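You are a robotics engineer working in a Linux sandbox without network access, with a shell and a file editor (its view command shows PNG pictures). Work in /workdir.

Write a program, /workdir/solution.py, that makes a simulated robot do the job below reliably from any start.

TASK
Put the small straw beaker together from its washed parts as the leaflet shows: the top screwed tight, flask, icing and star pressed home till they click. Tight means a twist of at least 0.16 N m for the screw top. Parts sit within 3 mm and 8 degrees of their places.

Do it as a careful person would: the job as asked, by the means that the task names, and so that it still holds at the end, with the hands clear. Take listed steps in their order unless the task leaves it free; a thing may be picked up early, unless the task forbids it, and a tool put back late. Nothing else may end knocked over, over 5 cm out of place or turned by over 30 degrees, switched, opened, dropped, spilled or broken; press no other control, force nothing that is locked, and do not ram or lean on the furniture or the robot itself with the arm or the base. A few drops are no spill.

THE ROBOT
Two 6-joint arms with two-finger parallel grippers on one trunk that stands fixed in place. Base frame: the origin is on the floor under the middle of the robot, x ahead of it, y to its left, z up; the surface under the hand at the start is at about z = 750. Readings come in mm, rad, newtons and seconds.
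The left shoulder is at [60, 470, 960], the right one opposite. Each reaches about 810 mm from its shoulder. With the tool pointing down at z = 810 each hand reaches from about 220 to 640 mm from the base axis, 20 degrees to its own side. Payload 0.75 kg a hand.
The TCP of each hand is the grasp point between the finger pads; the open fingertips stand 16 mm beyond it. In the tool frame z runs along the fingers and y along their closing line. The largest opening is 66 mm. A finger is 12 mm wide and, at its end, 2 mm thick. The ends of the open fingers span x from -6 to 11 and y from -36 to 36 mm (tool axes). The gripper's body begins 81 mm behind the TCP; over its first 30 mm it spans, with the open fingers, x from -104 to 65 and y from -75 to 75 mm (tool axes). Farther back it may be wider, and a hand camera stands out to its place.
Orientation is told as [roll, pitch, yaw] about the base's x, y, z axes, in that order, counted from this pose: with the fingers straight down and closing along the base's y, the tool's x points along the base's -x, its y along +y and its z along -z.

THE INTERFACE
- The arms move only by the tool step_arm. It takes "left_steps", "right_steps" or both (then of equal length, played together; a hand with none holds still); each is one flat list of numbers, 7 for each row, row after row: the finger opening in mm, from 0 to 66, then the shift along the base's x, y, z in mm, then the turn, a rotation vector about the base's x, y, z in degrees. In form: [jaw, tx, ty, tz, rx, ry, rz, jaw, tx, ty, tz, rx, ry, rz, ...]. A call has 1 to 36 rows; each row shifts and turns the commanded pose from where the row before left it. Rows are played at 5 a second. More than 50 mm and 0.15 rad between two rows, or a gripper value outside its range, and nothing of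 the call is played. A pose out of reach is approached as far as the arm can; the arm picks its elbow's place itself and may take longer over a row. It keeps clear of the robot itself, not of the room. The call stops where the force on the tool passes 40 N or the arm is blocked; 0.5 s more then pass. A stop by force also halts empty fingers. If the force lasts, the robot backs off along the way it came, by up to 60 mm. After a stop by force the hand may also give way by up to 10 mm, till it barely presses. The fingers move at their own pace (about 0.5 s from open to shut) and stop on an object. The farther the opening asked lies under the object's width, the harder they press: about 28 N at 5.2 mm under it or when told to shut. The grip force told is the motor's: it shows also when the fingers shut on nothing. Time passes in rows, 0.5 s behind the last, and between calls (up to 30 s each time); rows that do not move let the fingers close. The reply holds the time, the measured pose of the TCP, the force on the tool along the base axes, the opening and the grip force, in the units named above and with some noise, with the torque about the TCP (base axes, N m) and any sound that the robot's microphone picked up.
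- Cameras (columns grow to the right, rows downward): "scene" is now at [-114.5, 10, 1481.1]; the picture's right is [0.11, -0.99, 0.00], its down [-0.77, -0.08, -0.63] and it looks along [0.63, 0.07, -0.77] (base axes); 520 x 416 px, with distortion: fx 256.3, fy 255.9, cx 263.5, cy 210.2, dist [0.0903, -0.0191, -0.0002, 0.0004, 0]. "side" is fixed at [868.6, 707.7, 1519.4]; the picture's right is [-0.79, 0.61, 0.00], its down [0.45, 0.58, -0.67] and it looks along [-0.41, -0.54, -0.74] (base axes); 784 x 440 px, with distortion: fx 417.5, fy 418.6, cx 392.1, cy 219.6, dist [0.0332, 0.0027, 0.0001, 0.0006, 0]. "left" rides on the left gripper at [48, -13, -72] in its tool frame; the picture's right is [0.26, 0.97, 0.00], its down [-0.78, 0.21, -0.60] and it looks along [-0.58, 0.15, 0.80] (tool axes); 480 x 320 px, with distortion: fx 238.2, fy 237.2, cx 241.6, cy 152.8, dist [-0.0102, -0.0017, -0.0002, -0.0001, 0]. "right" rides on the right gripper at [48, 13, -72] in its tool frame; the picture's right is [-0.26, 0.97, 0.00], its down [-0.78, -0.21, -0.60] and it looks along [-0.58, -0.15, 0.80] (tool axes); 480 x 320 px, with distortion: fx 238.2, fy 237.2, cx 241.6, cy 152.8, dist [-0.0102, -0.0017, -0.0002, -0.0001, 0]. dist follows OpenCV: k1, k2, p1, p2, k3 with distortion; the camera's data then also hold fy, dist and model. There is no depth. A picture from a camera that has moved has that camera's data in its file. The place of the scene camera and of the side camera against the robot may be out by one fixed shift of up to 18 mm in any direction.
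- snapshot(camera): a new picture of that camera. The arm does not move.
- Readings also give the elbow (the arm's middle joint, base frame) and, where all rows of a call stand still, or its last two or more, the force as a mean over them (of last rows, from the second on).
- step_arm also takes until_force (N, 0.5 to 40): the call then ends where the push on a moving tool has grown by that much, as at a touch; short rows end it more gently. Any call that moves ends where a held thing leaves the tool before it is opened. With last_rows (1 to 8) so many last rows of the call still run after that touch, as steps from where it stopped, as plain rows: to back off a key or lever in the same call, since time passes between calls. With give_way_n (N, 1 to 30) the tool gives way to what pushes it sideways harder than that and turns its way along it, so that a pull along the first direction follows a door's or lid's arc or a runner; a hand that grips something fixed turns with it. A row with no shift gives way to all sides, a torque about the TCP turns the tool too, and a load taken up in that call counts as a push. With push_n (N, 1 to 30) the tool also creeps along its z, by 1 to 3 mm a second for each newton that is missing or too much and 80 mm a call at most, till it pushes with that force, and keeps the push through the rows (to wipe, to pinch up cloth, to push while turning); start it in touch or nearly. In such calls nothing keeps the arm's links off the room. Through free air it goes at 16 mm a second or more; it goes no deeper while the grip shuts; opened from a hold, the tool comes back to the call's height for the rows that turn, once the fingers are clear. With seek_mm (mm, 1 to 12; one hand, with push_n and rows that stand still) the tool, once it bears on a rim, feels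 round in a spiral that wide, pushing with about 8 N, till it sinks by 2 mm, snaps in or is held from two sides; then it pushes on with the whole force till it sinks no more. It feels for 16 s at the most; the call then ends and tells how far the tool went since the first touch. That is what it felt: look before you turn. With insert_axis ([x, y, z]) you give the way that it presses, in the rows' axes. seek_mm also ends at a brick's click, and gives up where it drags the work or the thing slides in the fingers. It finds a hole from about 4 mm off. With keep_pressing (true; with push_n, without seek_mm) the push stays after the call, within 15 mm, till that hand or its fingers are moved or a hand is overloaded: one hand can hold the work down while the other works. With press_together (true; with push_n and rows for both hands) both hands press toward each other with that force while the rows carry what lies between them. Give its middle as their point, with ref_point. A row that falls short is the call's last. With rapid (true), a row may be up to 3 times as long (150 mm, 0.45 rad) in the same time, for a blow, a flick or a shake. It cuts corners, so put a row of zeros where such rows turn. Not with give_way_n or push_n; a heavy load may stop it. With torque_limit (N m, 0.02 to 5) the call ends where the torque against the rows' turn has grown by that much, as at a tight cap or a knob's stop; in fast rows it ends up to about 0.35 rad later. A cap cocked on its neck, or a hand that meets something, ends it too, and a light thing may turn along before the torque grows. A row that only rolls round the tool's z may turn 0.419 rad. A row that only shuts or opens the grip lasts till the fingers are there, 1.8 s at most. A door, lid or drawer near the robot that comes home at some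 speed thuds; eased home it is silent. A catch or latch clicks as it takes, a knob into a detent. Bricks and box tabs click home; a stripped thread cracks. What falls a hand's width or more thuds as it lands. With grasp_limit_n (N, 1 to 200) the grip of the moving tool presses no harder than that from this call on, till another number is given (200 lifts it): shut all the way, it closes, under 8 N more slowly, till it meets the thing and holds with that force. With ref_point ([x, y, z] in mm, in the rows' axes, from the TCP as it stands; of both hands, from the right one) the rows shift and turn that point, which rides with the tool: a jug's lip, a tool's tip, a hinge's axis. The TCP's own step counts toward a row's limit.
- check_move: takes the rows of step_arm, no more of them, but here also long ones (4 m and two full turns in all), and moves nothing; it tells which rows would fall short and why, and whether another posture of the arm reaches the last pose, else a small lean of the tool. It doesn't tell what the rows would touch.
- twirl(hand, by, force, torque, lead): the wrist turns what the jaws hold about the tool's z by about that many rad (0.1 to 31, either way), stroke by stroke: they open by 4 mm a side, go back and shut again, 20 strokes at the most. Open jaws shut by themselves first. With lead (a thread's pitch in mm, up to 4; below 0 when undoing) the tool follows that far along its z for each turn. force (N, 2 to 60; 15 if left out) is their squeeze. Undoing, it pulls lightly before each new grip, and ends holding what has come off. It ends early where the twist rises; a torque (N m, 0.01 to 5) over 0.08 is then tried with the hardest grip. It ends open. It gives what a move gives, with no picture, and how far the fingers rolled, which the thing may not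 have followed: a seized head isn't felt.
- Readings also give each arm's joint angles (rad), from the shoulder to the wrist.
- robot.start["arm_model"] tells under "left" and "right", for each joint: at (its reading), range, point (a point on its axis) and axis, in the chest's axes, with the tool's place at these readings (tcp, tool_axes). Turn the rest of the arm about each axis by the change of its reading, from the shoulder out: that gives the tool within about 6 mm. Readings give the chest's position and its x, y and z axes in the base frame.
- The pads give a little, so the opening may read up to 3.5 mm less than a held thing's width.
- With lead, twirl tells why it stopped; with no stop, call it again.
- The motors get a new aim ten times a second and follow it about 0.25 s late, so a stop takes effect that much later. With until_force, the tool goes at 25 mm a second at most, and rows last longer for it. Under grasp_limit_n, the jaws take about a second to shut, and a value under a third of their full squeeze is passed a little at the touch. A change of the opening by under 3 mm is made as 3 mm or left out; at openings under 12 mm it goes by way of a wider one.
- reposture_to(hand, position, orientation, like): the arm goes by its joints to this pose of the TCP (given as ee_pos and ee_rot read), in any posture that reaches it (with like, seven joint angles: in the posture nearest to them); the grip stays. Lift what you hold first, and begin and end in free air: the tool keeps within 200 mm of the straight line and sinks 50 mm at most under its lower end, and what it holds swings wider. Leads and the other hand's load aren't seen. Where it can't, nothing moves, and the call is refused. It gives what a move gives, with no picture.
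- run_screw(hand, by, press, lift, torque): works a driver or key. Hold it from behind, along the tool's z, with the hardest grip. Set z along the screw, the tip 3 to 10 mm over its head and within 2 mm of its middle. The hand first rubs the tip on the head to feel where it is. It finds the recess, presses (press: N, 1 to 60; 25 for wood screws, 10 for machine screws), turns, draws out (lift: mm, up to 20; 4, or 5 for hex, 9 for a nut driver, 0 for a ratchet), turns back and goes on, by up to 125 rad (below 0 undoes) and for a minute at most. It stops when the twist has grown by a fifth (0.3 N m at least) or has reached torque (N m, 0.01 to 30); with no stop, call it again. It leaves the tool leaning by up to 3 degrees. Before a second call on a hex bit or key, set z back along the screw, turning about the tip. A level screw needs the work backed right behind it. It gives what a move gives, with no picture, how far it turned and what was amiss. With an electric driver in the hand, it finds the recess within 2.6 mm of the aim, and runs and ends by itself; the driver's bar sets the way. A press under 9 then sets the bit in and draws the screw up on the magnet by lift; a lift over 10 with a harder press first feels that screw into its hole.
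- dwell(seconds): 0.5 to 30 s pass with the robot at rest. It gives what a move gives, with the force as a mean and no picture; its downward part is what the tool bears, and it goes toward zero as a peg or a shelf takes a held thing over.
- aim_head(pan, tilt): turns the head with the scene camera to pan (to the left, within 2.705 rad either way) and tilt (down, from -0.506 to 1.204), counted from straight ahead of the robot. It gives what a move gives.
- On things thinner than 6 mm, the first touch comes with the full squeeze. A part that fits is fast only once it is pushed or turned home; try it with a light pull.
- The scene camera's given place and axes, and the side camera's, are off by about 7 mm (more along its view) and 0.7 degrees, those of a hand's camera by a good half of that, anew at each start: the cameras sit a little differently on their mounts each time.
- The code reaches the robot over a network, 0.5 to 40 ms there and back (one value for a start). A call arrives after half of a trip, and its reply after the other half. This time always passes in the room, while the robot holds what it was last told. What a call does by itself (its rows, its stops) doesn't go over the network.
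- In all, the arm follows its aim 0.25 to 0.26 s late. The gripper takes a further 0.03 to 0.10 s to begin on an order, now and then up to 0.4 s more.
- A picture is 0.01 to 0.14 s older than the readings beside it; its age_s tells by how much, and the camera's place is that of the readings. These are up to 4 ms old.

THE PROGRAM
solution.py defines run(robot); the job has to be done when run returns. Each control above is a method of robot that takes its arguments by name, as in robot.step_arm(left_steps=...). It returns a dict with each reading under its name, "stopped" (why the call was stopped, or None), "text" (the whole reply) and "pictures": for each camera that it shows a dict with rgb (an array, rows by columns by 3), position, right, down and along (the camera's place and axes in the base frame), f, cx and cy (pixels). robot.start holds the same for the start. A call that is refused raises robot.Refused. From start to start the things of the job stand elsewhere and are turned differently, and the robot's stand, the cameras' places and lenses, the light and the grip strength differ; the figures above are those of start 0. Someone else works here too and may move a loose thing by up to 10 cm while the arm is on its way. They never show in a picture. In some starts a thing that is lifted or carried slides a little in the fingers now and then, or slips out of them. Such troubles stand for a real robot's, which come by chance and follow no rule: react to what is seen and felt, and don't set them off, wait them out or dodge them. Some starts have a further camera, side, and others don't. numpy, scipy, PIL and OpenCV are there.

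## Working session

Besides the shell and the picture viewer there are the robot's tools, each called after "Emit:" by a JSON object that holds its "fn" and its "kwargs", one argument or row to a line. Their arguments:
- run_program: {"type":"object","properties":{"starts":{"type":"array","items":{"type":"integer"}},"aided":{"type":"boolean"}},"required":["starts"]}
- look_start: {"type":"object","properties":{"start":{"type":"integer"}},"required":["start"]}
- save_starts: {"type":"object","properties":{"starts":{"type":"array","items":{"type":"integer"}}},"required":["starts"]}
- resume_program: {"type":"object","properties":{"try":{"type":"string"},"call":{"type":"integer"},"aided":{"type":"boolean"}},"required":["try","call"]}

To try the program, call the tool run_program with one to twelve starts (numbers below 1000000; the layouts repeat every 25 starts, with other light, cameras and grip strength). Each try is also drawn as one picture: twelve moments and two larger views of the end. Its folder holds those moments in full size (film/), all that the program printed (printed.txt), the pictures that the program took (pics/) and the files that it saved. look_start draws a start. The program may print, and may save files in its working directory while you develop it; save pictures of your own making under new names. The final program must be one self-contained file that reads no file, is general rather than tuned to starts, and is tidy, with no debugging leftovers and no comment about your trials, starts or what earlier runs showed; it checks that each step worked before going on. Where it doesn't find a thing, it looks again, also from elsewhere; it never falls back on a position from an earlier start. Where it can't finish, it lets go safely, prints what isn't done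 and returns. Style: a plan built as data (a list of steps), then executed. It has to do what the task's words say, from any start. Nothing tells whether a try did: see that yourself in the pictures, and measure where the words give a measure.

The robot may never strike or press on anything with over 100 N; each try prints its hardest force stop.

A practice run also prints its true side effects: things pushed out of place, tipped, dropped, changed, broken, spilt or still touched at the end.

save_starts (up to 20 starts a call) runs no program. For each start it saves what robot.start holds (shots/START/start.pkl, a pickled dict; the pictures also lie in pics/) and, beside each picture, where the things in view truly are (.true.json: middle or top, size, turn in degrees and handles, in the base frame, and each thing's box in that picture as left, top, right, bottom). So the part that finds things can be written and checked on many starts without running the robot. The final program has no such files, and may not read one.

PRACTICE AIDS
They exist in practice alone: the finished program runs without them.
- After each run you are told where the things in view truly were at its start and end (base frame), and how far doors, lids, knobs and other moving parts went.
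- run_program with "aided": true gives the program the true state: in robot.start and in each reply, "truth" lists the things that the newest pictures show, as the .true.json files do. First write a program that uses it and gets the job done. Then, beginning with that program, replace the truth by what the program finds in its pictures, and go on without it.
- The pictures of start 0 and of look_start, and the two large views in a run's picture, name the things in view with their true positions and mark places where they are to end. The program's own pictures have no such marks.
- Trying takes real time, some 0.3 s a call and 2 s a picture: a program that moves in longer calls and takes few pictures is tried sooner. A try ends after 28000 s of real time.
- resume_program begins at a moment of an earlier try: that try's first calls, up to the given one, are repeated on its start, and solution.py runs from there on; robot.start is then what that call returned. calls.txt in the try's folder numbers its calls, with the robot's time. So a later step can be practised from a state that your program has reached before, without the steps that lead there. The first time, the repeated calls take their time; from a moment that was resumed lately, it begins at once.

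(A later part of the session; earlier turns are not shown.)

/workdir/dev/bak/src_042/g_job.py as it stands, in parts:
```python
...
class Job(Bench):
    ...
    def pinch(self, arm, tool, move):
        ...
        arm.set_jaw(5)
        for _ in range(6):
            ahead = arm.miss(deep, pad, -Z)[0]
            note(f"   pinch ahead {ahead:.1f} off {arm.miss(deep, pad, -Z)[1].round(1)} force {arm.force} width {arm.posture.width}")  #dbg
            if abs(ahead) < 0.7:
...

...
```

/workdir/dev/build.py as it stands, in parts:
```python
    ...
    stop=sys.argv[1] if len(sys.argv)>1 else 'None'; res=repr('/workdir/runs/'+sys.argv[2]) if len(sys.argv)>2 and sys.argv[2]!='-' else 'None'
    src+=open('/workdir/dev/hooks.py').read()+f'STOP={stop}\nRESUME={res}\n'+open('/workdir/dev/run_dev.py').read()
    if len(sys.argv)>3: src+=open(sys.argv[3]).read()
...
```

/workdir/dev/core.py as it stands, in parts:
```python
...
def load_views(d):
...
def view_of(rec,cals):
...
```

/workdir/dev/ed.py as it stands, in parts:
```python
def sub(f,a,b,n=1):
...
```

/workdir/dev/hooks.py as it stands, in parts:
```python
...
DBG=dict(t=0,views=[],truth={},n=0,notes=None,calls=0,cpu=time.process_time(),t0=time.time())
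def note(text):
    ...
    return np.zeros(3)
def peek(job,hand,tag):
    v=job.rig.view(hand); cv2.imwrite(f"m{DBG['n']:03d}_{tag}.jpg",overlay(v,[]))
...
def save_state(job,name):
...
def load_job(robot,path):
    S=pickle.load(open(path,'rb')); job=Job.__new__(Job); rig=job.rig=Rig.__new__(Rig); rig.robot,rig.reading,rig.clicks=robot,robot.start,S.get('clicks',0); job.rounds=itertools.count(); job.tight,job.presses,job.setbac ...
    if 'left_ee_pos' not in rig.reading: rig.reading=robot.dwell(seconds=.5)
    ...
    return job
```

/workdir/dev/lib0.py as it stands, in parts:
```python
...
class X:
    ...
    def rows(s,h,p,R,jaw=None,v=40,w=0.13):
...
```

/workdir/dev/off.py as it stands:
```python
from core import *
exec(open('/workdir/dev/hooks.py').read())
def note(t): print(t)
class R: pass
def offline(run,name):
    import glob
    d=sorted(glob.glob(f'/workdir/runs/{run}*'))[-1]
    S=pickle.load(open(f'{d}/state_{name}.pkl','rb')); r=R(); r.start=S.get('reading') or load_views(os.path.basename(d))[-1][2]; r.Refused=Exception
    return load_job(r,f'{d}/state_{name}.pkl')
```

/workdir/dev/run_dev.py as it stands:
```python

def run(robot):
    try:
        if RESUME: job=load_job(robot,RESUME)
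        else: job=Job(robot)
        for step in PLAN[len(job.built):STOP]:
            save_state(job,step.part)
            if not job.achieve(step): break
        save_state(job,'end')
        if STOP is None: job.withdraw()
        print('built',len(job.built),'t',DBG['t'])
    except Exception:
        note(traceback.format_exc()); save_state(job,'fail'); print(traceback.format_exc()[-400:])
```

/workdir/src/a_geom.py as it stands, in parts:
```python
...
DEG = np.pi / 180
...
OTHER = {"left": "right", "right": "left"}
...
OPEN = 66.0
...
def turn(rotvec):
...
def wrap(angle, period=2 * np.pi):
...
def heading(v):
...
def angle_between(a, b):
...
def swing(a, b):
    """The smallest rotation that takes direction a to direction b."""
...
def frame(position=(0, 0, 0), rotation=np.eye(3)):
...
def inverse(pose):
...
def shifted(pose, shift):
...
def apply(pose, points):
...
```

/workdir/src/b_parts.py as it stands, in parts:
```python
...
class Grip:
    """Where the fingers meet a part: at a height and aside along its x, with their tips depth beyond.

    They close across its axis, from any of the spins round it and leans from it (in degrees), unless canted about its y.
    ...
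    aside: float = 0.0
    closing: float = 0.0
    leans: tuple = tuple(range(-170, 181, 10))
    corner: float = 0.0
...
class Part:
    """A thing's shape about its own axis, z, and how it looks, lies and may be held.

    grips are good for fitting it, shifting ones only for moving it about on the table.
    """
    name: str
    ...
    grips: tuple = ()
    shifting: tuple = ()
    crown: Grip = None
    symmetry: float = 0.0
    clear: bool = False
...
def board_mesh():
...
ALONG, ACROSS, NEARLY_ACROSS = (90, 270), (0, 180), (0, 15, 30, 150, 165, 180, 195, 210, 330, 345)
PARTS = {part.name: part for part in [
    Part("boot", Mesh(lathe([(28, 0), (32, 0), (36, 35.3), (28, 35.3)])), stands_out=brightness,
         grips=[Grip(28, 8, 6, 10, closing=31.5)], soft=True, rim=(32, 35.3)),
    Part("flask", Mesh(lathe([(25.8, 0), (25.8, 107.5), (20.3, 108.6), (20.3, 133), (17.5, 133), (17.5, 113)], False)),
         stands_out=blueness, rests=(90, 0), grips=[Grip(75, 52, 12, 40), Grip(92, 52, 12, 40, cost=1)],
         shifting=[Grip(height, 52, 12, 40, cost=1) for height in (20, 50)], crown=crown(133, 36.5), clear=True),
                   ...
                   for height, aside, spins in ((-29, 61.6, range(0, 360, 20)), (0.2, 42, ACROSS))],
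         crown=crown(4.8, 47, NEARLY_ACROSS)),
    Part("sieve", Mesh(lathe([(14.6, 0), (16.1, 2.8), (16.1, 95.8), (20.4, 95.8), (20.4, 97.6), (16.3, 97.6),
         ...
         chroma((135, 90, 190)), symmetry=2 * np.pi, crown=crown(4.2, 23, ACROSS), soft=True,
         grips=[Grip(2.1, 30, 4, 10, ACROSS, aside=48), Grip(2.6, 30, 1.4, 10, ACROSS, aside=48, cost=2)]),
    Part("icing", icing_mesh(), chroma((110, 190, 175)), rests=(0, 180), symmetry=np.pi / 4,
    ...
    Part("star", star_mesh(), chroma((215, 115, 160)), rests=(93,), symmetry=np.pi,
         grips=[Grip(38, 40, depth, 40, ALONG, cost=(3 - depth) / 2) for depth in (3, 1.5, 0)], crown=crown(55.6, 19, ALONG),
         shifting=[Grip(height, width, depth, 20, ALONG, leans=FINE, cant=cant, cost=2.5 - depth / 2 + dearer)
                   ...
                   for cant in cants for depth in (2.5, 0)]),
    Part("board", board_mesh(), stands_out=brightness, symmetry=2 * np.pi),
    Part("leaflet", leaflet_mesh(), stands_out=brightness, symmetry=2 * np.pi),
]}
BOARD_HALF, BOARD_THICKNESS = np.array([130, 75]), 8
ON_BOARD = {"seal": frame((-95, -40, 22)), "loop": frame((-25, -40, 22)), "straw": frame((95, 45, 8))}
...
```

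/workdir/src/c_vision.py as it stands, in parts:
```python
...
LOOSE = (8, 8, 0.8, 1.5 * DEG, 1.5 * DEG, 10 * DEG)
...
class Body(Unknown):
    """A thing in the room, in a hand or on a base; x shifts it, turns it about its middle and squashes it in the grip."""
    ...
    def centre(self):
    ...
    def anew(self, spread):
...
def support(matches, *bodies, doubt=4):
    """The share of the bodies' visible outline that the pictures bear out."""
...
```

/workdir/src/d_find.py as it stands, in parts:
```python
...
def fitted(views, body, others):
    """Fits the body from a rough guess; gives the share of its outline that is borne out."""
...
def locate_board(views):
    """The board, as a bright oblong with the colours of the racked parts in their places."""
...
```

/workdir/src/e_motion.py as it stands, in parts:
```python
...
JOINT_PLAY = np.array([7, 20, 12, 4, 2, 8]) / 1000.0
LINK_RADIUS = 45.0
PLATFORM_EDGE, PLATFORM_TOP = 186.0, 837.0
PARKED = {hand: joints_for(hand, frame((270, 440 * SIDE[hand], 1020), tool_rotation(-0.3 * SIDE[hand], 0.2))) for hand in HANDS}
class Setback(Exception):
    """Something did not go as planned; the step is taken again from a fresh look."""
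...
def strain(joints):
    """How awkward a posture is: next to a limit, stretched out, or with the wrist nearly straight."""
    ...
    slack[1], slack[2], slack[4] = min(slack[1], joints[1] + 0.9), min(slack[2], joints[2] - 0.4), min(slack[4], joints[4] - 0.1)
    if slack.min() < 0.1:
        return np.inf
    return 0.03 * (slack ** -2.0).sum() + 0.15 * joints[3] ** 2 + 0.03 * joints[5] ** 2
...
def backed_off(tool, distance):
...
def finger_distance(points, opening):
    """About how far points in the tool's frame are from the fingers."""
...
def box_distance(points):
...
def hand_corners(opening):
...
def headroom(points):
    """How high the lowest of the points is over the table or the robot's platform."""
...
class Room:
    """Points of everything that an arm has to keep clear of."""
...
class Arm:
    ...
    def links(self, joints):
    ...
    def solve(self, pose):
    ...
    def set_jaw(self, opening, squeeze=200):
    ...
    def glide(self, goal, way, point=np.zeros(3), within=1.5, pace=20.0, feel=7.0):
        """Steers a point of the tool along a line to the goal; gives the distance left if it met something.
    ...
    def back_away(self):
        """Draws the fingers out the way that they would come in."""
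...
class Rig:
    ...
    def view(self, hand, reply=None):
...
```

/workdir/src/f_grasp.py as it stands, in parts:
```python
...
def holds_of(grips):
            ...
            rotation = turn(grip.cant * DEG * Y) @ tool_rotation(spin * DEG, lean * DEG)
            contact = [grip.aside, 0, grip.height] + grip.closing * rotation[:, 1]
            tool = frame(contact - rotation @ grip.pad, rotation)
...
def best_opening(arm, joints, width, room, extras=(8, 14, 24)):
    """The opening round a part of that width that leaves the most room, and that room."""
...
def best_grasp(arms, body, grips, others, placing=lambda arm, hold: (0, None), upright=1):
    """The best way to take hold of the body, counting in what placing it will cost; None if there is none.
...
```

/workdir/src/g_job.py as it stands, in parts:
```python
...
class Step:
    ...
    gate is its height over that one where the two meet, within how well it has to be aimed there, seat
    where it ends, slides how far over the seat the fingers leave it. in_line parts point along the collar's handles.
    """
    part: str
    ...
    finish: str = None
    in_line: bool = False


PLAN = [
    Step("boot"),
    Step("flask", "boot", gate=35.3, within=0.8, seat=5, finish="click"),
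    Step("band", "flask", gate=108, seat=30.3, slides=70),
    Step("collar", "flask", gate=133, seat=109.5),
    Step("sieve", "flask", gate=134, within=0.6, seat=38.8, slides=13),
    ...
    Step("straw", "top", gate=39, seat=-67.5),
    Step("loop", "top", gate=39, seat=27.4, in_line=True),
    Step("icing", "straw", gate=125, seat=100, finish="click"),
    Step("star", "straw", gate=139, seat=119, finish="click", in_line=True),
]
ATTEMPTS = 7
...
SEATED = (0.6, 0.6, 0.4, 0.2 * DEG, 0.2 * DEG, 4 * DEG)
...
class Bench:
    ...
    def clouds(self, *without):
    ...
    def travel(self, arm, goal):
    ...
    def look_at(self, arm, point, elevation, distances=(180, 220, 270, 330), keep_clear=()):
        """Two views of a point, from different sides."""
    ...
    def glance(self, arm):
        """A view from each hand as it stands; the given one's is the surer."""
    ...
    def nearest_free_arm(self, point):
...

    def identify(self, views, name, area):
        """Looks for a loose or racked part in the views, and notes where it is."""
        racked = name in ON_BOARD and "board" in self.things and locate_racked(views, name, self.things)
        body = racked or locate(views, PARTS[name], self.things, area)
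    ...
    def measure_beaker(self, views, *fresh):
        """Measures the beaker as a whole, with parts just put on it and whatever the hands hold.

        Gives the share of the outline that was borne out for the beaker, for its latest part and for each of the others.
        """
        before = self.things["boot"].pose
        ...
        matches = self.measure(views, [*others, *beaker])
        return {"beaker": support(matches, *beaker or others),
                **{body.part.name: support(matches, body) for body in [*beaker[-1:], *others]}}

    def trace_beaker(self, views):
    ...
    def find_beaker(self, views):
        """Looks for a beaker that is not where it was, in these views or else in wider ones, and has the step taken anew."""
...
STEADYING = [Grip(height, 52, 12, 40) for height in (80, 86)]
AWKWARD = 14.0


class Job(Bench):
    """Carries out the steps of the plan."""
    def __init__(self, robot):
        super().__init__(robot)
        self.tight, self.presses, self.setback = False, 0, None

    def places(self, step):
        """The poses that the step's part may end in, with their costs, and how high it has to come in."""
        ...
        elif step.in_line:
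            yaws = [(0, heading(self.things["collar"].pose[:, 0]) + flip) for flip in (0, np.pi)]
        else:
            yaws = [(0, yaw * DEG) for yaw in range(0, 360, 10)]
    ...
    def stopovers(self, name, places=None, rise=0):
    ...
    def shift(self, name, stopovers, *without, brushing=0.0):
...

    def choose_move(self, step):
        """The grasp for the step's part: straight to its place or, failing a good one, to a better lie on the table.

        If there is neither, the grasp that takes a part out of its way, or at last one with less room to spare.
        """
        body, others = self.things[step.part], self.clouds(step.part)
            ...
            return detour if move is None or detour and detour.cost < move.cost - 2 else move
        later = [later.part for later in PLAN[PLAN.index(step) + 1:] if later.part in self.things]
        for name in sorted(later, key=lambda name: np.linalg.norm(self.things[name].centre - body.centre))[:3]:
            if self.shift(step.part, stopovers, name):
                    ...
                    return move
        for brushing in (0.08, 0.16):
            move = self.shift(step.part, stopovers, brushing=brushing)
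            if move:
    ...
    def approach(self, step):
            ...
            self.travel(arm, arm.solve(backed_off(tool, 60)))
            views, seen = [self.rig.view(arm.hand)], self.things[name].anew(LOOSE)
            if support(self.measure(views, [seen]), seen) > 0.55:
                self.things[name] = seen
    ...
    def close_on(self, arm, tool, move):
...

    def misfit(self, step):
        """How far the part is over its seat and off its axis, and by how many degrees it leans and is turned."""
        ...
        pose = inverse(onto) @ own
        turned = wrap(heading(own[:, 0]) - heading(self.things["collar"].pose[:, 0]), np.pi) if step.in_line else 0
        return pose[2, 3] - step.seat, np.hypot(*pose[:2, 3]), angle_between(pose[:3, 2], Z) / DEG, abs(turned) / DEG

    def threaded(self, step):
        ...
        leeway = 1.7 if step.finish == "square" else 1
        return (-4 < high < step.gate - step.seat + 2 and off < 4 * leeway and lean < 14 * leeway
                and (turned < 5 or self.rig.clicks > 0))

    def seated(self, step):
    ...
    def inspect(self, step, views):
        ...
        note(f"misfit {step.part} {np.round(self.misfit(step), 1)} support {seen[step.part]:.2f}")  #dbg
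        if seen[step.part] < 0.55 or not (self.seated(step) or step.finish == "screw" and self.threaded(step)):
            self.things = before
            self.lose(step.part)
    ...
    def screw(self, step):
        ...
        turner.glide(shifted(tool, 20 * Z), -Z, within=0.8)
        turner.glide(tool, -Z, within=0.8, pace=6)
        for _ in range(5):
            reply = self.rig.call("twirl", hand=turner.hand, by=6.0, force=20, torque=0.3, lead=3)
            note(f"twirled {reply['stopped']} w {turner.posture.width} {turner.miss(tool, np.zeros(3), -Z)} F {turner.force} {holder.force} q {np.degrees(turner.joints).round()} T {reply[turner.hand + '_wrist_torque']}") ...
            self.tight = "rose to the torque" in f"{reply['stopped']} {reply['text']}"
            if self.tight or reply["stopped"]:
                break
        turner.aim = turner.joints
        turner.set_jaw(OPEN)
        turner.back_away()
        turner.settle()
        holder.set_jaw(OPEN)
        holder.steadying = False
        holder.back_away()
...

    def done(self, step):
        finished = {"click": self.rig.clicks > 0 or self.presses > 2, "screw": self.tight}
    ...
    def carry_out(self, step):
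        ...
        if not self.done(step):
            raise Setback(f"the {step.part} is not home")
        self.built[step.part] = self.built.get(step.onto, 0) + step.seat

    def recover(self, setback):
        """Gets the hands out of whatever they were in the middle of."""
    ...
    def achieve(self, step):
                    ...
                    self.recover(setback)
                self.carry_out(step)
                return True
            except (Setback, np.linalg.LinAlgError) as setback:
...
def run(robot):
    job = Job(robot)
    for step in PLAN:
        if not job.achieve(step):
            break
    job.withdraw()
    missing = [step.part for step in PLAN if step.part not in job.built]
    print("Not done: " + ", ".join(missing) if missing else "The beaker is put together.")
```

View /workdir/view/a.png

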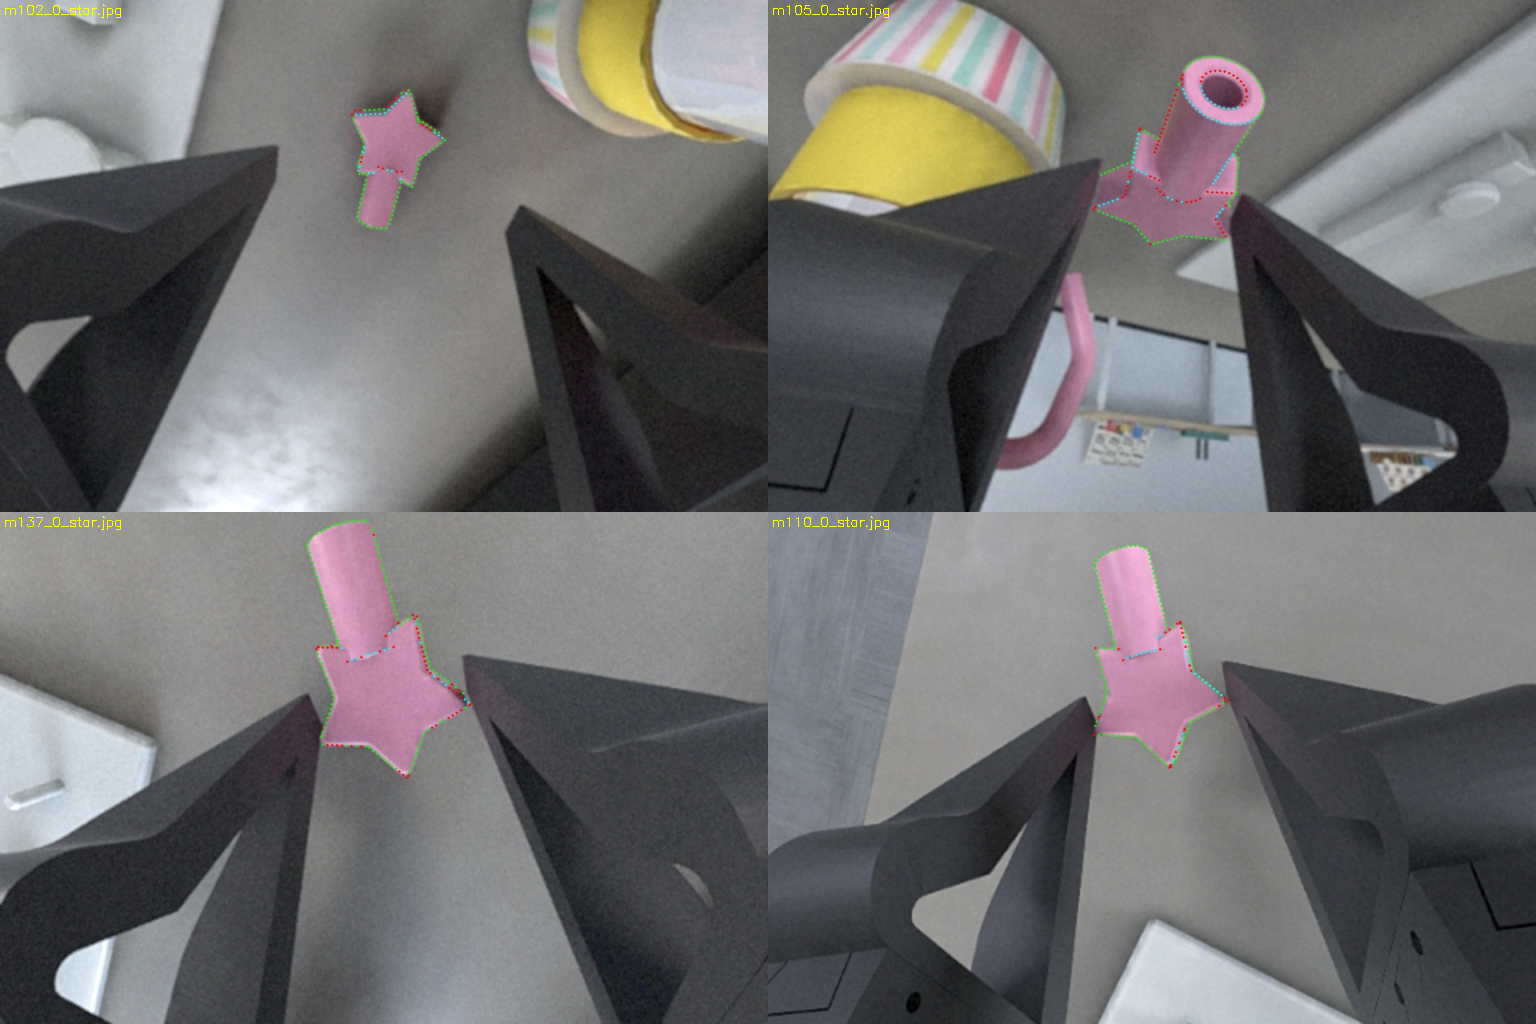

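```bash
cd /workdir/dev; cp -r ../src bak/src_045; cat > e1.py <<'E'
from ed import sub
# shoulder reach
sub('src/e_motion.py','''    if slack.min() < 0.1:
''','''    if (slack < LEAST_SLACK).any():
''')
sub('src/e_motion.py','''LINK_RADIUS = 45.0
''','''LEAST_SLACK = np.array([0.1, 0.05, 0.1, 0.1, 0.1, 0.1])
LINK_RADIUS = 45.0
''')
# parts
sub('src/b_parts.py','''    grips are good for fitting it, shifting ones only for moving it about on the table.
''','''    grips are good for fitting it, shifting ones only for moving it about on the table, ends for swinging it
    round its axis, and the crown for pressing it down.
''')
sub('src/b_parts.py','''    shifting: tuple = ()
''','''    shifting: tuple = ()
    ends: tuple = ()
''')
sub('src/b_parts.py','''         crown=crown(4.8, 47, NEARLY_ACROSS)),''','''         ends=[Grip(height, 8.4, 10, 6, spins, side * aside, cost=cost) for side in (-1, 1)
               for height, aside, spins, cost in ((-6.5, 56.2, ACROSS, 0), (-29, 61.6, ACROSS, 0), (-29, 61.6, NEARLY_ACROSS, 2))],
         crown=crown(4.8, 47, NEARLY_ACROSS)),''')
sub('src/b_parts.py','''Grip(2.6, 30, 1.4, 10, ACROSS, aside=48, cost=2)]),''','''Grip(2.6, 30, 1.4, 10, ACROSS, aside=48, cost=2)],
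         ends=[Grip(2.1, 30, 8, 5, NEARLY_ACROSS, aside=48)]),''')
sub('src/b_parts.py','grips=[Grip(38, 40, depth, 40, ALONG, cost','grips=[Grip(42, 40, depth, 40, ALONG, cost')
# plan
sub('src/g_job.py','''    where it ends, slides how far over the seat the fingers leave it. in_line parts point along the collar's handles.
''','''    where it ends, slides how far over the seat the fingers leave it. It has to point along the in_line parts.
''')
sub('src/g_job.py','''    in_line: bool = False

''','''    in_line: tuple = ()


@dataclass
class Alignment:
    """A part that is free to swing round the beaker's axis is checked against others, and brought in line with them."""
    part: str
    in_line: tuple

''')
sub('src/g_job.py','seat=27.4, in_line=True','seat=27.4, in_line=("collar",)')
sub('src/g_job.py','''finish="click", in_line=True),
''','''finish="click", in_line=("loop",)),
    Alignment("loop", ("star",)),
    Alignment("collar", ("loop", "star")),
''')
sub('src/g_job.py','''            yaws = [(0, heading(self.things["collar"].pose[:, 0]) + flip) for flip in (0, np.pi)]
''','''            yaws = [(0, heading(self.things[step.in_line[0]].pose[:, 0]) + flip) for flip in (0, np.pi)]
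            yaws = [(0, yaw + dbg_yaw(step)) for _, yaw in yaws]  #dbg
''')
sub('src/g_job.py','''        later = [later.part for later in PLAN[PLAN.index(step) + 1:] if later.part in self.things]
        for name in sorted(later, key''','''        loose = [name for name, thing in self.things.items() if thing.part.grips and name not in (step.part, *self.built)]
        for name in sorted(loose, key''')
sub('src/g_job.py','''    def misfit(self, step):''','''    def out_of_line(self, step):
        """How far the part is turned from each of those that it has to be in line with."""
        own, *others = (heading(self.things[name].pose[:, 0]) for name in (step.part, *step.in_line))
        turned = wrap(own - np.array(others), np.pi)
        turned = turned - dbg_yaw(step)  #dbg
        return turned

    def misfit(self, step):''')
sub('src/g_job.py','''        turned = wrap(heading(own[:, 0]) - heading(self.things["collar"].pose[:, 0]), np.pi) if step.in_line else 0
        return pose[2, 3] - step.seat, np.hypot(*pose[:2, 3]), angle_between(pose[:3, 2], Z) / DEG, abs(turned) / DEG
''','''        turned = np.abs(self.out_of_line(step)).max(initial=0)
        return pose[2, 3] - step.seat, np.hypot(*pose[:2, 3]), angle_between(pose[:3, 2], Z) / DEG, turned / DEG
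''')
sub('src/g_job.py','''        return (-4 < high < step.gate - step.seat + 2 and off < 4 * leeway and lean < 14 * leeway
                and (turned < 5 or self.rig.clicks > 0))
''','''        return -4 < high < step.gate - step.seat + 2 and off < 4 * leeway and lean < 14 * leeway and turned < 30
''')
sub('src/g_job.py','''        if seen[step.part] < 0.55 or not (self.seated(step) or step.finish == "screw" and self.threaded(step)):
''','''        unscrewed = step.finish == "screw" and not self.tight
        if seen[step.part] < 0.55 or not (self.threaded(step) if unscrewed else self.seated(step)):
''')
# twirl
sub('src/g_job.py','''        turner.glide(tool, -Z, within=0.8, pace=6)
        for _ in range(5):
            reply''','''        for _ in range(6):
            turner.glide(tool, -Z, within=0.8, pace=6)
            reply''')
sub('src/g_job.py','''            if self.tight or reply["stopped"]:
                break
        turner.aim = turner.joints
        turner.set_jaw(OPEN)
''','''            turner.aim = turner.joints
            turner.set_jaw(OPEN)
            tool[:3, :3] = swing(turner.pose[:3, 2], -Z) @ turner.pose[:3, :3]
            if self.tight or reply["stopped"] and "nothing" not in reply["stopped"]:
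                break
''')
# alignment
sub('src/g_job.py','''    def done(self, step):''','''    def look_over(self, step):
        """Measures the finished beaker from two sides, wherever the step's part may have swung to."""
        point, part, before = self.things["top"].centre, PARTS[step.part], dict(self.things)
        views = self.look_at(self.nearest_free_arm(point), point, 40, (220, 270, 330))
        if self.measure_beaker(views)["beaker"] < 0.45:
            self.things = before
            self.find_beaker(views)
        guesses = [Body(part, self.things[step.part].pose @ frame(rotation=turn(angle * Z)), SEATED)
                   for angle in np.arange(0, part.symmetry - 0.1, 15 * DEG)]
        self.things[step.part] = max(guesses, key=lambda guess: fitted(views, guess, self.things.values()))
        if self.measure_beaker(views)[step.part] < 0.4:
            raise Setback(f"the {step.part} is not seen on the beaker")
        note(f"misfit line {step.part} {(self.out_of_line(step) / DEG).round(1)} " + " ".join(f"{n} {heading(self.things[n].pose[:, 0]) / DEG:.1f}/{DBG['truth'].get(n, {}).get('yaw')}" for n in ('collar', 'loop', 'star')))  #dbg

    def swing_round(self, step):
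        """Shuts the fingers gently where the part's end belongs, which swings it round to there."""
        def wanted():
            angle = np.clip(-self.out_of_line(step).mean(), -LONGEST_SWING, LONGEST_SWING)
            return self.things[step.part].pose @ frame(rotation=turn(angle * Z))

        def opened(arm, hold):
            tool = wanted() @ inverse(hold.pose)
            gap = min(room.gap(arm, arm.solve(backed_off(tool, distance)), OPEN) for distance in (0, 20, 60))
            return 8 / gap if gap > 1.5 else np.inf, None

        part, room = PARTS[step.part], Room(self.clouds())
        move = best_grasp(self.arms, Body(part, wanted()), part.ends, self.clouds(step.part), opened, upright=0)
        if move is None:
            raise Setback(f"no hand can turn the {step.part}")
        arm = move.arm
        note(f"pick swing {step.part} {arm.hand} cost {move.cost:.1f} lean {move.hold.lean} spin {move.hold.spin} at {move.hold.grip.height} {move.hold.grip.aside}")  #dbg
        arm.jaw = move.opening = OPEN
        self.travel(arm, arm.solve(backed_off(wanted() @ inverse(move.hold.pose), 60)))
        self.measure_beaker(self.glance(arm))
        pose = wanted()
        self.close_on(arm, pose @ inverse(move.hold.pose), move)
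        peek(self, OTHER[arm.hand], 'swing'); peek(self, arm.hand, 'swing')  #dbg
        self.things[step.part] = Body(part, pose)
        arm.set_jaw(OPEN)
        arm.back_away()

    def align(self, step):
        """One go at an alignment; ends with the part seen in line."""
        self.look_over(step)
        if np.abs(self.out_of_line(step)).max() > IN_LINE:
            self.swing_round(step)
            self.look_over(step)
        if np.abs(self.out_of_line(step)).max() > IN_LINE:
            raise Setback(f"the {step.part} is out of line")

    def done(self, step):''')
sub('src/g_job.py','''AWKWARD = 14.0
''','''AWKWARD = 14.0
IN_LINE, LONGEST_SWING = 4.5 * DEG, 14 * DEG
''')
sub('src/g_job.py','''            raise Setback(f"the {step.part} is not home")
''','''            raise Setback(f"the {step.part} is not home")
        if step.finish == "click" and not self.rig.clicks:
            print(f"{step.part}: it is pressed down to its seat, but no click was heard")
''')
sub('src/g_job.py','''                self.carry_out(step)
''','''                (self.align if isinstance(step, Alignment) else self.carry_out)(step)
''')
sub('src/g_job.py','''    job = Job(robot)
    for step in PLAN:
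        if not job.achieve(step):
            break
    job.withdraw()
    missing = [step.part for step in PLAN if step.part not in job.built]
    print("Not done: " + ", ".join(missing) if missing else "The beaker is put together.")''','''    job = Job(robot)
    left = list(itertools.dropwhile(job.achieve, PLAN))
    job.withdraw()
    names = [f"{'lining up' if isinstance(step, Alignment) else 'fitting'} the {step.part}" for step in left]
    print("Not done: " + ", ".join(names) if left else "The beaker is put together.")''')
sub('src/g_job.py','''        Gives the share of the outline that was borne out for the beaker, for its latest part and for each of the others.
''','''        Gives the share of the outline that was borne out for the beaker and for each of the parts.
''')
sub('src/g_job.py','''        return {"beaker": support(matches, *beaker or others),
                **{body.part.name: support(matches, body) for body in [*beaker[-1:], *others]}}
''','''        return {"beaker": support(matches, *beaker or others),
                **{body.part.name: support(matches, body) for body in [*beaker, *others]}}
''')
# board
sub('src/g_job.py','''    def identify(self, views, name, area):
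''','''    def follow_board(self, views):
        """Notes where the loose board has got to, if the views show that; what lies on it goes along."""
        board = self.things.get("board")
        if board is None:
            return
        guesses = (Body(board.part, shifted(board.pose, 12 * way)) for way in (0 * X, X, -X, Y, -Y))
        seen = next((guess for guess in guesses if fitted(views, guess, self.things.values()) > 0.55), None)
        seen = seen or len(views) > 2 and locate_board(views)
        if seen and np.linalg.norm((apply(seen.pose, board.part.sparse) - apply(board.pose, board.part.sparse))[:, :2], axis=1).mean() > 4:
            note(f"  board moved from {board.centre.round()} to {seen.centre.round()} true {DBG['truth'].get('board', {}).get('centre')}")  #dbg
            for name, body in self.things.items():
                on_board = inverse(board.pose) @ body.pose
                if name not in self.built and (np.abs(on_board[:2, 3]) < BOARD_HALF).all():
                    self.things[name] = Body(body.part, seen.pose @ on_board)

    def identify(self, views, name, area):
''')
sub('src/g_job.py','''        racked = name in ON_BOARD and "board"''','''        self.follow_board(views)
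        racked = name in ON_BOARD and "board"''')
sub('src/g_job.py','''            views, seen = [self.rig.view(arm.hand)], self.things[name].anew(LOOSE)
''','''            views = [self.rig.view(arm.hand)]
            self.follow_board(views)
            seen = self.things[name].anew(LOOSE)
''')
sub('dev/hooks.py','''def peek(''','''def dbg_yaw(step):
    return DBG.get('yaws',{}).get(step.part,0)*DEG if isinstance(step,Step) else 0
def peek(''')
sub('dev/run_dev.py','''            save_state(job,step.part)
''','''            save_state(job,step.part if isinstance(step,Step) else 'align_'+step.part)
''')
E
python e1.py; cat > t6.py <<'E'
from off import *
import core,time
core.note=print; core.sketch=lambda *a:0; core.dbg_yaw=lambda s:0; core.DBG=DBG
job=offline('042_start106','star')
step=PLAN[10]
job.things['board']=Body(PARTS['board'],shifted(job.things['board'].pose,[3,-11,0]))
t=time.time()
try:
    m=job.choose_move(step); print(m.cost,m.arm.hand,m.hold.lean,m.hold.spin,m.hold.grip,m.opening)
except Setback as e: print(e)
print(time.time()-t)
E
python t6.py
```

```text
no hand can take the star to its place
17.348671913146973
```

```bash
cd /workdir/dev; cat > t6.py <<'E'
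from off import *
import core,time
core.note=print
job=offline('042_start106','star')
step=PLAN[10]; name='star'
for dy in (0,-11):
    job.things['board']=Body(PARTS['board'],shifted(job.things['board'].pose,[3*(dy<0),dy,0]))
    body=job.things[name]
    own=apply(body.pose,body.part.cloud); print(' lowest',own[:,2].min()); others=job.clouds(name); room,alone,whole=Room(others),Room([own]),Room([*others,own]); rows=[]
    G=[*body.part.grips,*body.part.shifting]
    for hold in holds_of(G):
        tool=body.pose@inverse(hold.pose)
        if tool[2,2]<.05 and abs(tool[2,1])<.55:
            for arm in job.arms:
                q=arm.solve(tool)
                if strain(q)<np.inf:
                    op,g=best_opening(arm,q,hold.grip.width,whole); sb=strain(arm.solve(backed_off(tool,60)))
                    ab=min(whole.gap(arm,arm.solve(backed_off(tool,d)),op) for d in (12,30,60)) if sb<np.inf else -9
                    T=arm.links(q)[0]; L=apply(inverse(T),whole.points); fd=finger_distance(L,op); bd=box_distance(L)-6; rows.append((min(g,ab,alone.gap(arm,q,hold.grip.width+5)+1),f" fing {fd.min():.1f} {L[fd.argmin()].round()} box {bd.min():.1f} {L[bd.argmin()].round()} {whole.points[bd.argmin()].round()} head {headroom(apply(T,hand_corners(op))):.1f}  g{G.index(hold.grip)} cant {hold.grip.cant} {arm.hand} lean {hold.lean} spin {hold.spin} z {tool[:3,2].round(2)} strain {strain(q):.1f} back {sb:.1f} alone {alone.gap(arm,q,hold.grip.width+5):.1f} gap {g:.1f} room {room.gap(arm,q,hold.grip.width):.1f} above {ab:.1f} q {np.degrees(q).round()}"))
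    print(len(rows))
    for r in sorted(rows)[::-1][:4]: print(r[1])
E
python t6.py
```

```text
 lowest 750.069723637458
126
 fing 3.1 [  1. -30.  16.] box -10.9 [-67.   9. -91.] [ 604. -238.  804.] head 2.2  g38 cant 100 right lean -125 spin 90 z [ 0.47  0.34 -0.81] strain 9.8 back 1.8 alone 1.6 gap -4.9 room -4.9 above 2.4 q [ 24.  66.  42.   9.  40. 166.]
 fing 1.7 [ 30.  63. -77.] box -14.9 [ 27.  66. -93.] [ 600. -122.  831.] head 2.1  g34 cant 80 right lean 130 spin 270 z [ 0.61  0.17 -0.77] strain 4.4 back 0.6 alone 1.7 gap -8.9 room -8.9 above -2.6 q [ 29.  65.  46. -19.  34.  30.]
 fing 1.7 [ 30.  63. -80.] box -15.2 [ 23.  66. -92.] [ 606. -121.  831.] head 0.1  g33 cant 80 right lean 130 spin 270 z [ 0.61  0.17 -0.77] strain 5.8 back 0.6 alone 0.2 gap -9.2 room -9.2 above -3.2 q [ 29.  66.  45. -19.  34.  29.]
 fing 1.0 [-26. -62. -77.] box -15.5 [-27. -64. -92.] [ 596. -125.  826.] head 1.9  g34 cant 80 right lean -130 spin 90 z [ 0.61  0.17 -0.77] strain 3.5 back 0.9 alone 1.7 gap -9.5 room -9.5 above -5.1 q [  29.   64.   49.  -20.   32. -149.]
 lowest 750.069723637458
126
 fing 3.1 [ 26.  64. -64.] box -11.5 [ 18.  69. -87.] [ 603. -133.  831.] head 2.0  g36 cant 90 right lean 130 spin 270 z [ 0.58  0.28 -0.76] strain 3.0 back 0.6 alone 2.1 gap -5.5 room -5.5 above -2.3 q [27. 64. 49. -4. 30.  7.]
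 fing 2.6 [ 27.  64. -60.] box -11.6 [  9.  69. -87.] [ 603. -133.  831.] head 1.6  g36 cant 90 right lean 135 spin 270 z [ 0.64  0.3  -0.71] strain 2.1 back 0.9 alone 1.7 gap -5.6 room -5.6 above -4.5 q [27. 62. 56. -6. 20.  9.]
 fing 3.1 [ 26.  64. -66.] box -12.5 [ 25.  68. -87.] [ 599. -136.  826.] head 0.1  g35 cant 90 right lean 130 spin 270 z [ 0.58  0.28 -0.76] strain 3.8 back 0.6 alone 0.2 gap -6.5 room -6.5 above -2.3 q [27. 65. 48. -4. 31.  7.]
 fing 2.6 [ 27.  64. -63.] box -13.1 [ 16.  68. -89.] [ 599. -136.  826.] head -0.1  g35 cant 90 right lean 135 spin 270 z [ 0.64  0.3  -0.71] strain 2.3 back 0.9 alone -0.0 gap -7.1 room -7.1 above -5.1 q [27. 62. 55. -6. 21.  9.]
```

```bash
cd /workdir/dev; cat > e1.py <<'E'
from ed import sub
sub('src/b_parts.py','''    """Where the fingers meet a part: at a height and aside along its x, with their tips depth beyond.
''','''    """Where the fingers meet a part: at a height, aside along its x and across along its y, with their tips depth beyond.
''')
sub('src/b_parts.py','''    closing: float = 0.0
''','''    across: float = 0.0
    closing: float = 0.0
''')
sub('src/f_grasp.py','[grip.aside, 0, grip.height]','[grip.aside, grip.across, grip.height]')
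sub('src/b_parts.py','''    Part("board", board_mesh(), stands_out=brightness, symmetry=2 * np.pi),
''','''    Part("board", board_mesh(), stands_out=brightness, symmetry=2 * np.pi, shifting=[Grip(62, 46, 12, 40, aside=-35, across=35)]),
''')
sub('src/g_job.py','''            for name, body in self.things.items():
                on_board = inverse(board.pose) @ body.pose
                if name not in self.built and (np.abs(on_board[:2, 3]) < BOARD_HALF).all():
                    self.things[name] = Body(body.part, seen.pose @ on_board)
''','''            self.things.update(self.board_at(seen.pose))
''')
sub('src/g_job.py','''    def follow_board(self, views):
        """Notes where the loose board has got to, if the views show that; what lies on it goes along."""
''','''    def board_at(self, pose):
        """The board and what lies on it, as they are once it has been moved to that pose."""
        poses = {name: inverse(self.things["board"].pose) @ body.pose for name, body in self.things.items() if name not in self.built}
        return {name: Body(PARTS[name], pose @ own) for name, own in poses.items() if (np.abs(own[:2, 3]) < BOARD_HALF).all()}

    def follow_board(self, views):
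        """Notes where the loose board has got to, if the views show that."""
''')
sub('src/g_job.py','''        for brushing in (0.08, 0.16):
''','''        if self.draw_board_aside(step, stopovers):
            return self.choose_move(step)
        for brushing in (0.08, 0.16):
''')
sub('src/g_job.py','''        If there is neither, the grasp that takes a part out of its way, or at last one with less room to spare.
''','''        If there is neither, a part or the board is got out of its way, or at last a grasp with less room to spare is taken.
''')
sub('src/g_job.py','''    def choose_move(self, step):''','''    def draw_board_aside(self, step, stopovers):
        """Once in the job, slides the board a little by its post if that lets a hand at the step's part; tells whether it did."""
        if "board" not in self.things or self.board_drawn:
            return False
        before, board = dict(self.things), self.things["board"]
        move = best_grasp(self.arms, board, board.part.shifting, self.clouds("board"), upright=0)
        for angle in (180, 135, 225, 90, 270, 0) if move else ():
            way = turn(angle * DEG * Z) @ X
            moved = self.board_at(shifted(board.pose, BOARD_DRAW * way))
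            self.things.update(moved)
            cloud = apply(moved["board"].pose, board.part.cloud)
            helps = Room(self.clouds(*moved)).tree.query(cloud)[0].min() > 8 and self.shift(step.part, stopovers)
            self.things.update(before)
            if helps:
                break
        else:
            return False
        arm, self.board_drawn = move.arm, True
        note(f"pick board {arm.hand} cost {move.cost:.1f} lean {move.hold.lean} way {way.round(1)}")  #dbg
        arm.jaw = OPEN
        self.travel(arm, arm.solve(backed_off(board.pose @ inverse(move.hold.pose), 60)))
        self.follow_board([self.rig.view(arm.hand)])
        self.close_on(arm, self.things["board"].pose @ inverse(move.hold.pose), move)
        held = inverse(arm.pose) @ self.things["board"].pose
        arm.glide(shifted(arm.pose, BOARD_DRAW * way), way, move.hold.grip.pad, within=3, pace=6, feel=15)
        self.things.update(self.board_at(shifted(self.things["board"].pose, (arm.pose @ held - self.things["board"].pose)[:3, 3] * [1, 1, 0])))
        arm.set_jaw(OPEN)
        arm.back_away()
        self.follow_board(self.glance(arm))
        return True

    def choose_move(self, step):''')
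sub('src/g_job.py','''        self.tight, self.presses, self.setback = False, 0, None
''','''        self.tight, self.presses, self.board_drawn, self.setback = False, 0, False, None
''')
sub('src/g_job.py','''AWKWARD = 14.0
''','''AWKWARD = 14.0
BOARD_DRAW = 27.0
''')
sub('dev/hooks.py','job.rounds=itertools.count();','job.rounds=itertools.count(); job.board_drawn=False;')
E
python e1.py; cat > t6.py <<'E'
from off import *
import core,time
core.note=print; core.sketch=lambda *a:0; core.dbg_yaw=lambda s:0; core.DBG=DBG
def trav(self,arm,goal): raise Setback('travel')
Job.travel=trav
for dy in (0,-11):
    job=offline('042_start106','star')
    step=PLAN[10]
    job.things['board']=Body(PARTS['board'],shifted(job.things['board'].pose,[3*(dy<0),dy,0]))
    t=time.time()
    try:
        m=job.choose_move(step); print(m.cost,m.arm.hand,m.hold.lean,m.hold.spin,m.hold.grip,m.opening)
    except Setback as e: print(e)
    print(time.time()-t)
    for sh in ([-27,0,0],[-19,19,0],[-19,-19,0],[0,27,0]):
        b=job.things['board']; job.things['board']=Body(b.part,shifted(b.pose,sh)); places,rise=job.places(step); m=job.shift('star',job.stopovers('star',places,rise)); print(sh,m and (m.cost,m.hold.lean,m.hold.grip.cant,m.hold.grip.height)); job.things['board']=b
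E
python t6.py
```

```text
pick board right cost 1.3 lean 30 way [-1.  0.  0.]
travel
15.692814826965332
[-27, 0, 0] (np.float64(15.673905355009653), 130, 90, 29)
[-19, 19, 0] None
[-19, -19, 0] (np.float64(15.831279391821054), 130, 100, 29)
[0, 27, 0] (np.float64(20.24573792969509), -130, 110, 29)
pick board right cost 1.3 lean 30 way [-1.  0.  0.]
travel
15.363672971725464
[-27, 0, 0] (np.float64(15.771971523882165), 130, 100, 29)
[-19, 19, 0] None
[-19, -19, 0] (np.float64(19.69880307374901), 130, 110, 29)
[0, 27, 0] (np.float64(25.266141036358174), -125, 100, 29)
```

```bash
cd /workdir/dev; sed -i 's/^BOARD_DRAW = 27.0/BOARD_DRAW = 30.0/' ../src/g_job.py; cat > t6.py <<'E'
from off import *
import core,time
core.note=print; core.sketch=lambda *a:0; core.dbg_yaw=lambda s:0; core.DBG=DBG
def trav(self,arm,goal): raise Setback('travel')
Job.travel=trav
for run in ('107','108','148'):
    for step in PLAN[-2:]:
        for off in (-12,12):
            job=offline('042_start'+run,'end'); b=job.things[step.part]
            job.things[step.part]=Body(b.part,b.pose@frame(rotation=turn((off*DEG-job.out_of_line(step).mean())*Z)))
            t=time.time()
            try: job.swing_round(step)
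            except Setback as e: print(run,e,round(time.time()-t,1))
for run in ('106','107','108','148'):
    V=load_views('042_start'+run)
    for step in PLAN[1:11]:
        job=offline('042_start'+run,step.part); t0=job.rig.reading['t']; cals={a.hand:a.calibration for a in job.arms}
        rec=next(r for r in V if r[2]['t']>t0+1); v=view_of(rec,cals); DBG['truth']=rec[3]
        t=time.time(); b=job.things['board']; g=Body(b.part,b.pose); s=fitted([v],g,job.things.values()); job.follow_board([v]); print(run,step.part,round(s,2),g.x[:3].round(1),(g.x[3:6]/DEG).round(1),round(time.time()-t,1))
E
python t6.py
```

```text
pick swing loop left cost 1.5 lean 10 spin 180 at 2.1 48
107 travel 3.1
pick swing loop left cost 1.5 lean 10 spin 180 at 2.1 48
107 travel 3.0
pick swing collar right cost 1.6 lean -30 spin 180 at -29 -61.6
107 travel 1.0
pick swing collar right cost 1.6 lean -30 spin 180 at -29 -61.6
107 travel 1.0
pick swing loop right cost 1.5 lean -10 spin 15 at 2.1 48
108 travel 2.0
pick swing loop right cost 1.5 lean -10 spin 345 at 2.1 48
108 travel 2.1
pick swing collar right cost 1.3 lean -20 spin 180 at -29 -61.6
108 travel 1.1
pick swing collar right cost 1.3 lean -20 spin 180 at -29 -61.6
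108 travel 1.1
pick swing loop left cost 1.6 lean -10 spin 15 at 2.1 48
148 travel 3.1
pick swing loop right cost 1.6 lean -10 spin 345 at 2.1 48
148 travel 3.1
pick swing collar right cost 1.6 lean -30 spin 180 at -29 -61.6
148 travel 1.2
pick swing collar right cost 1.6 lean -30 spin 180 at -29 -61.6
148 travel 1.2
106 flask 0.73 [-3.4 -1.5  0. ] [-0.1  0.  -1.7] 0.2
106 band 0 [0. 0. 0.] [0. 0. 0.] 0.0
106 collar 0.78 [-0.6 -1.9 -0.2] [ 0.1 -0.1  0.1] 0.2
106 sieve 0 [0. 0. 0.] [0. 0. 0.] 0.0
  board moved from [ 564. -137.  791.] to [ 570. -139.  791.] true [550.0, -140.0, 791.0]
106 seal 0.49 [ 7.4  0.3 -0.4] [-0.5  0.1  2.8] 0.2
  board moved from [ 564. -137.  791.] to [ 565. -154.  791.] true [553.0, -151.0, 791.0]
106 top 0.57 [  0.5 -16.7   0. ] [ 0.  -0.  -0.9] 0.1
  board moved from [ 564. -137.  791.] to [ 567. -150.  791.] true [553.0, -151.0, 791.0]
106 straw 0.64 [  2.4 -12.4  -0.1] [0.1 0.3 1.4] 0.1
  board moved from [ 564. -137.  791.] to [ 567. -150.  791.] true [553.0, -151.0, 791.0]
106 loop 0.77 [  2.5 -12.6  -0.2] [ 0.1 -0.2  1.4] 0.2
106 icing 0 [0. 0. 0.] [0. 0. 0.] 0.0
  board moved from [ 564. -137.  791.] to [ 568. -148.  792.] true [553.0, -151.0, 791.0]
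106 star 0.48 [ 3.2 -7.1  0.1] [-0.1  0.1  1.5] 0.1
  board moved from [ 510. -111.  790.] to [ 506. -111.  790.] true [507.0, -111.0, 791.0]
107 flask 0.75 [-4.4 -0.2 -0. ] [-0.1 -0.2 -1.2] 0.1
107 band 0 [0. 0. 0.] [0. 0. 0.] 0.0
107 collar 0.53 [-1.4  0.1  0. ] [0.  0.  0.1] 0.2
107 sieve 0 [0. 0. 0.] [0. 0. 0.] 0.0
107 seal 0.59 [ 0.4  0.7 -0.4] [-0.   0.  -0.1] 0.2
107 top 0.69 [-3.2 -2.1  0. ] [ 0.  -0.1 -0.6] 0.1
107 straw 0.66 [-1.1 -2.7 -0. ] [-0.1 -0.   0.2] 0.1
107 loop 0.87 [-2.1 -2.8 -0.2] [-0.1 -0.4  0.1] 0.2
107 icing 0.74 [-0.3 -3.2 -0. ] [-0.3 -0.3 -0.3] 0.1
  board moved from [ 510. -111.  790.] to [ 510. -115.  791.] true [507.0, -113.0, 791.0]
107 star 0.86 [-0.1 -4.   0. ] [-0.3 -0.2  0.8] 0.1
108 flask 0 [0. 0. 0.] [0. 0. 0.] 0.0
108 band 0.61 [-2.6 -2.6 -0.1] [ 0.4 -0.2 -0.2] 0.1
108 collar 0.83 [-1.6  0.4 -0. ] [ 0.2 -0.2  0.2] 0.2
108 sieve 0 [0. 0. 0.] [0. 0. 0.] 0.0
108 seal 0.71 [-0.5 -0.   0.3] [ 0.2 -0.4 -0.1] 0.2
108 top 0 [0. 0. 0.] [0. 0. 0.] 0.0
108 straw 0.68 [-1.3 -0.3 -0. ] [-0.1 -0.1  0.1] 0.1
108 loop 0.82 [-2.4  0.2 -0.1] [-0.1 -0.4 -0. ] 0.2
108 icing 0 [0. 0. 0.] [0. 0. 0.] 0.0
108 star 0.71 [-1.7 -0.2 -0. ] [-0.   0.   0.1] 0.1
148 flask 0.0 [0. 0. 0.] [0. 0. 0.] 0.2
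148 band 0 [0. 0. 0.] [0. 0. 0.] 0.0
148 collar 0.63 [ 0.1  1.1 -0. ] [ 0.   0.1 -0.6] 0.1
148 sieve 0 [0. 0. 0.] [0. 0. 0.] 0.0
  board moved from [ 529. -153.  791.] to [ 536. -152.  790.] true [528.0, -152.0, 791.0]
148 seal 0.6 [ 7.1  1.1 -0.3] [-0.5  0.2  1. ] 0.1
148 top 0.0 [0. 0. 0.] [0. 0. 0.] 0.2
148 straw 0.61 [-0.7  1.8 -0. ] [-0.   0.1  0.1] 0.1
148 loop 0.86 [-2.4  1.1  0.1] [-0.1 -0.3  0.1] 0.2
148 icing 0 [0. 0. 0.] [0. 0. 0.] 0.0
148 star 0.28 [0.7 2.8 0. ] [0.  0.  4.8] 0.3
```

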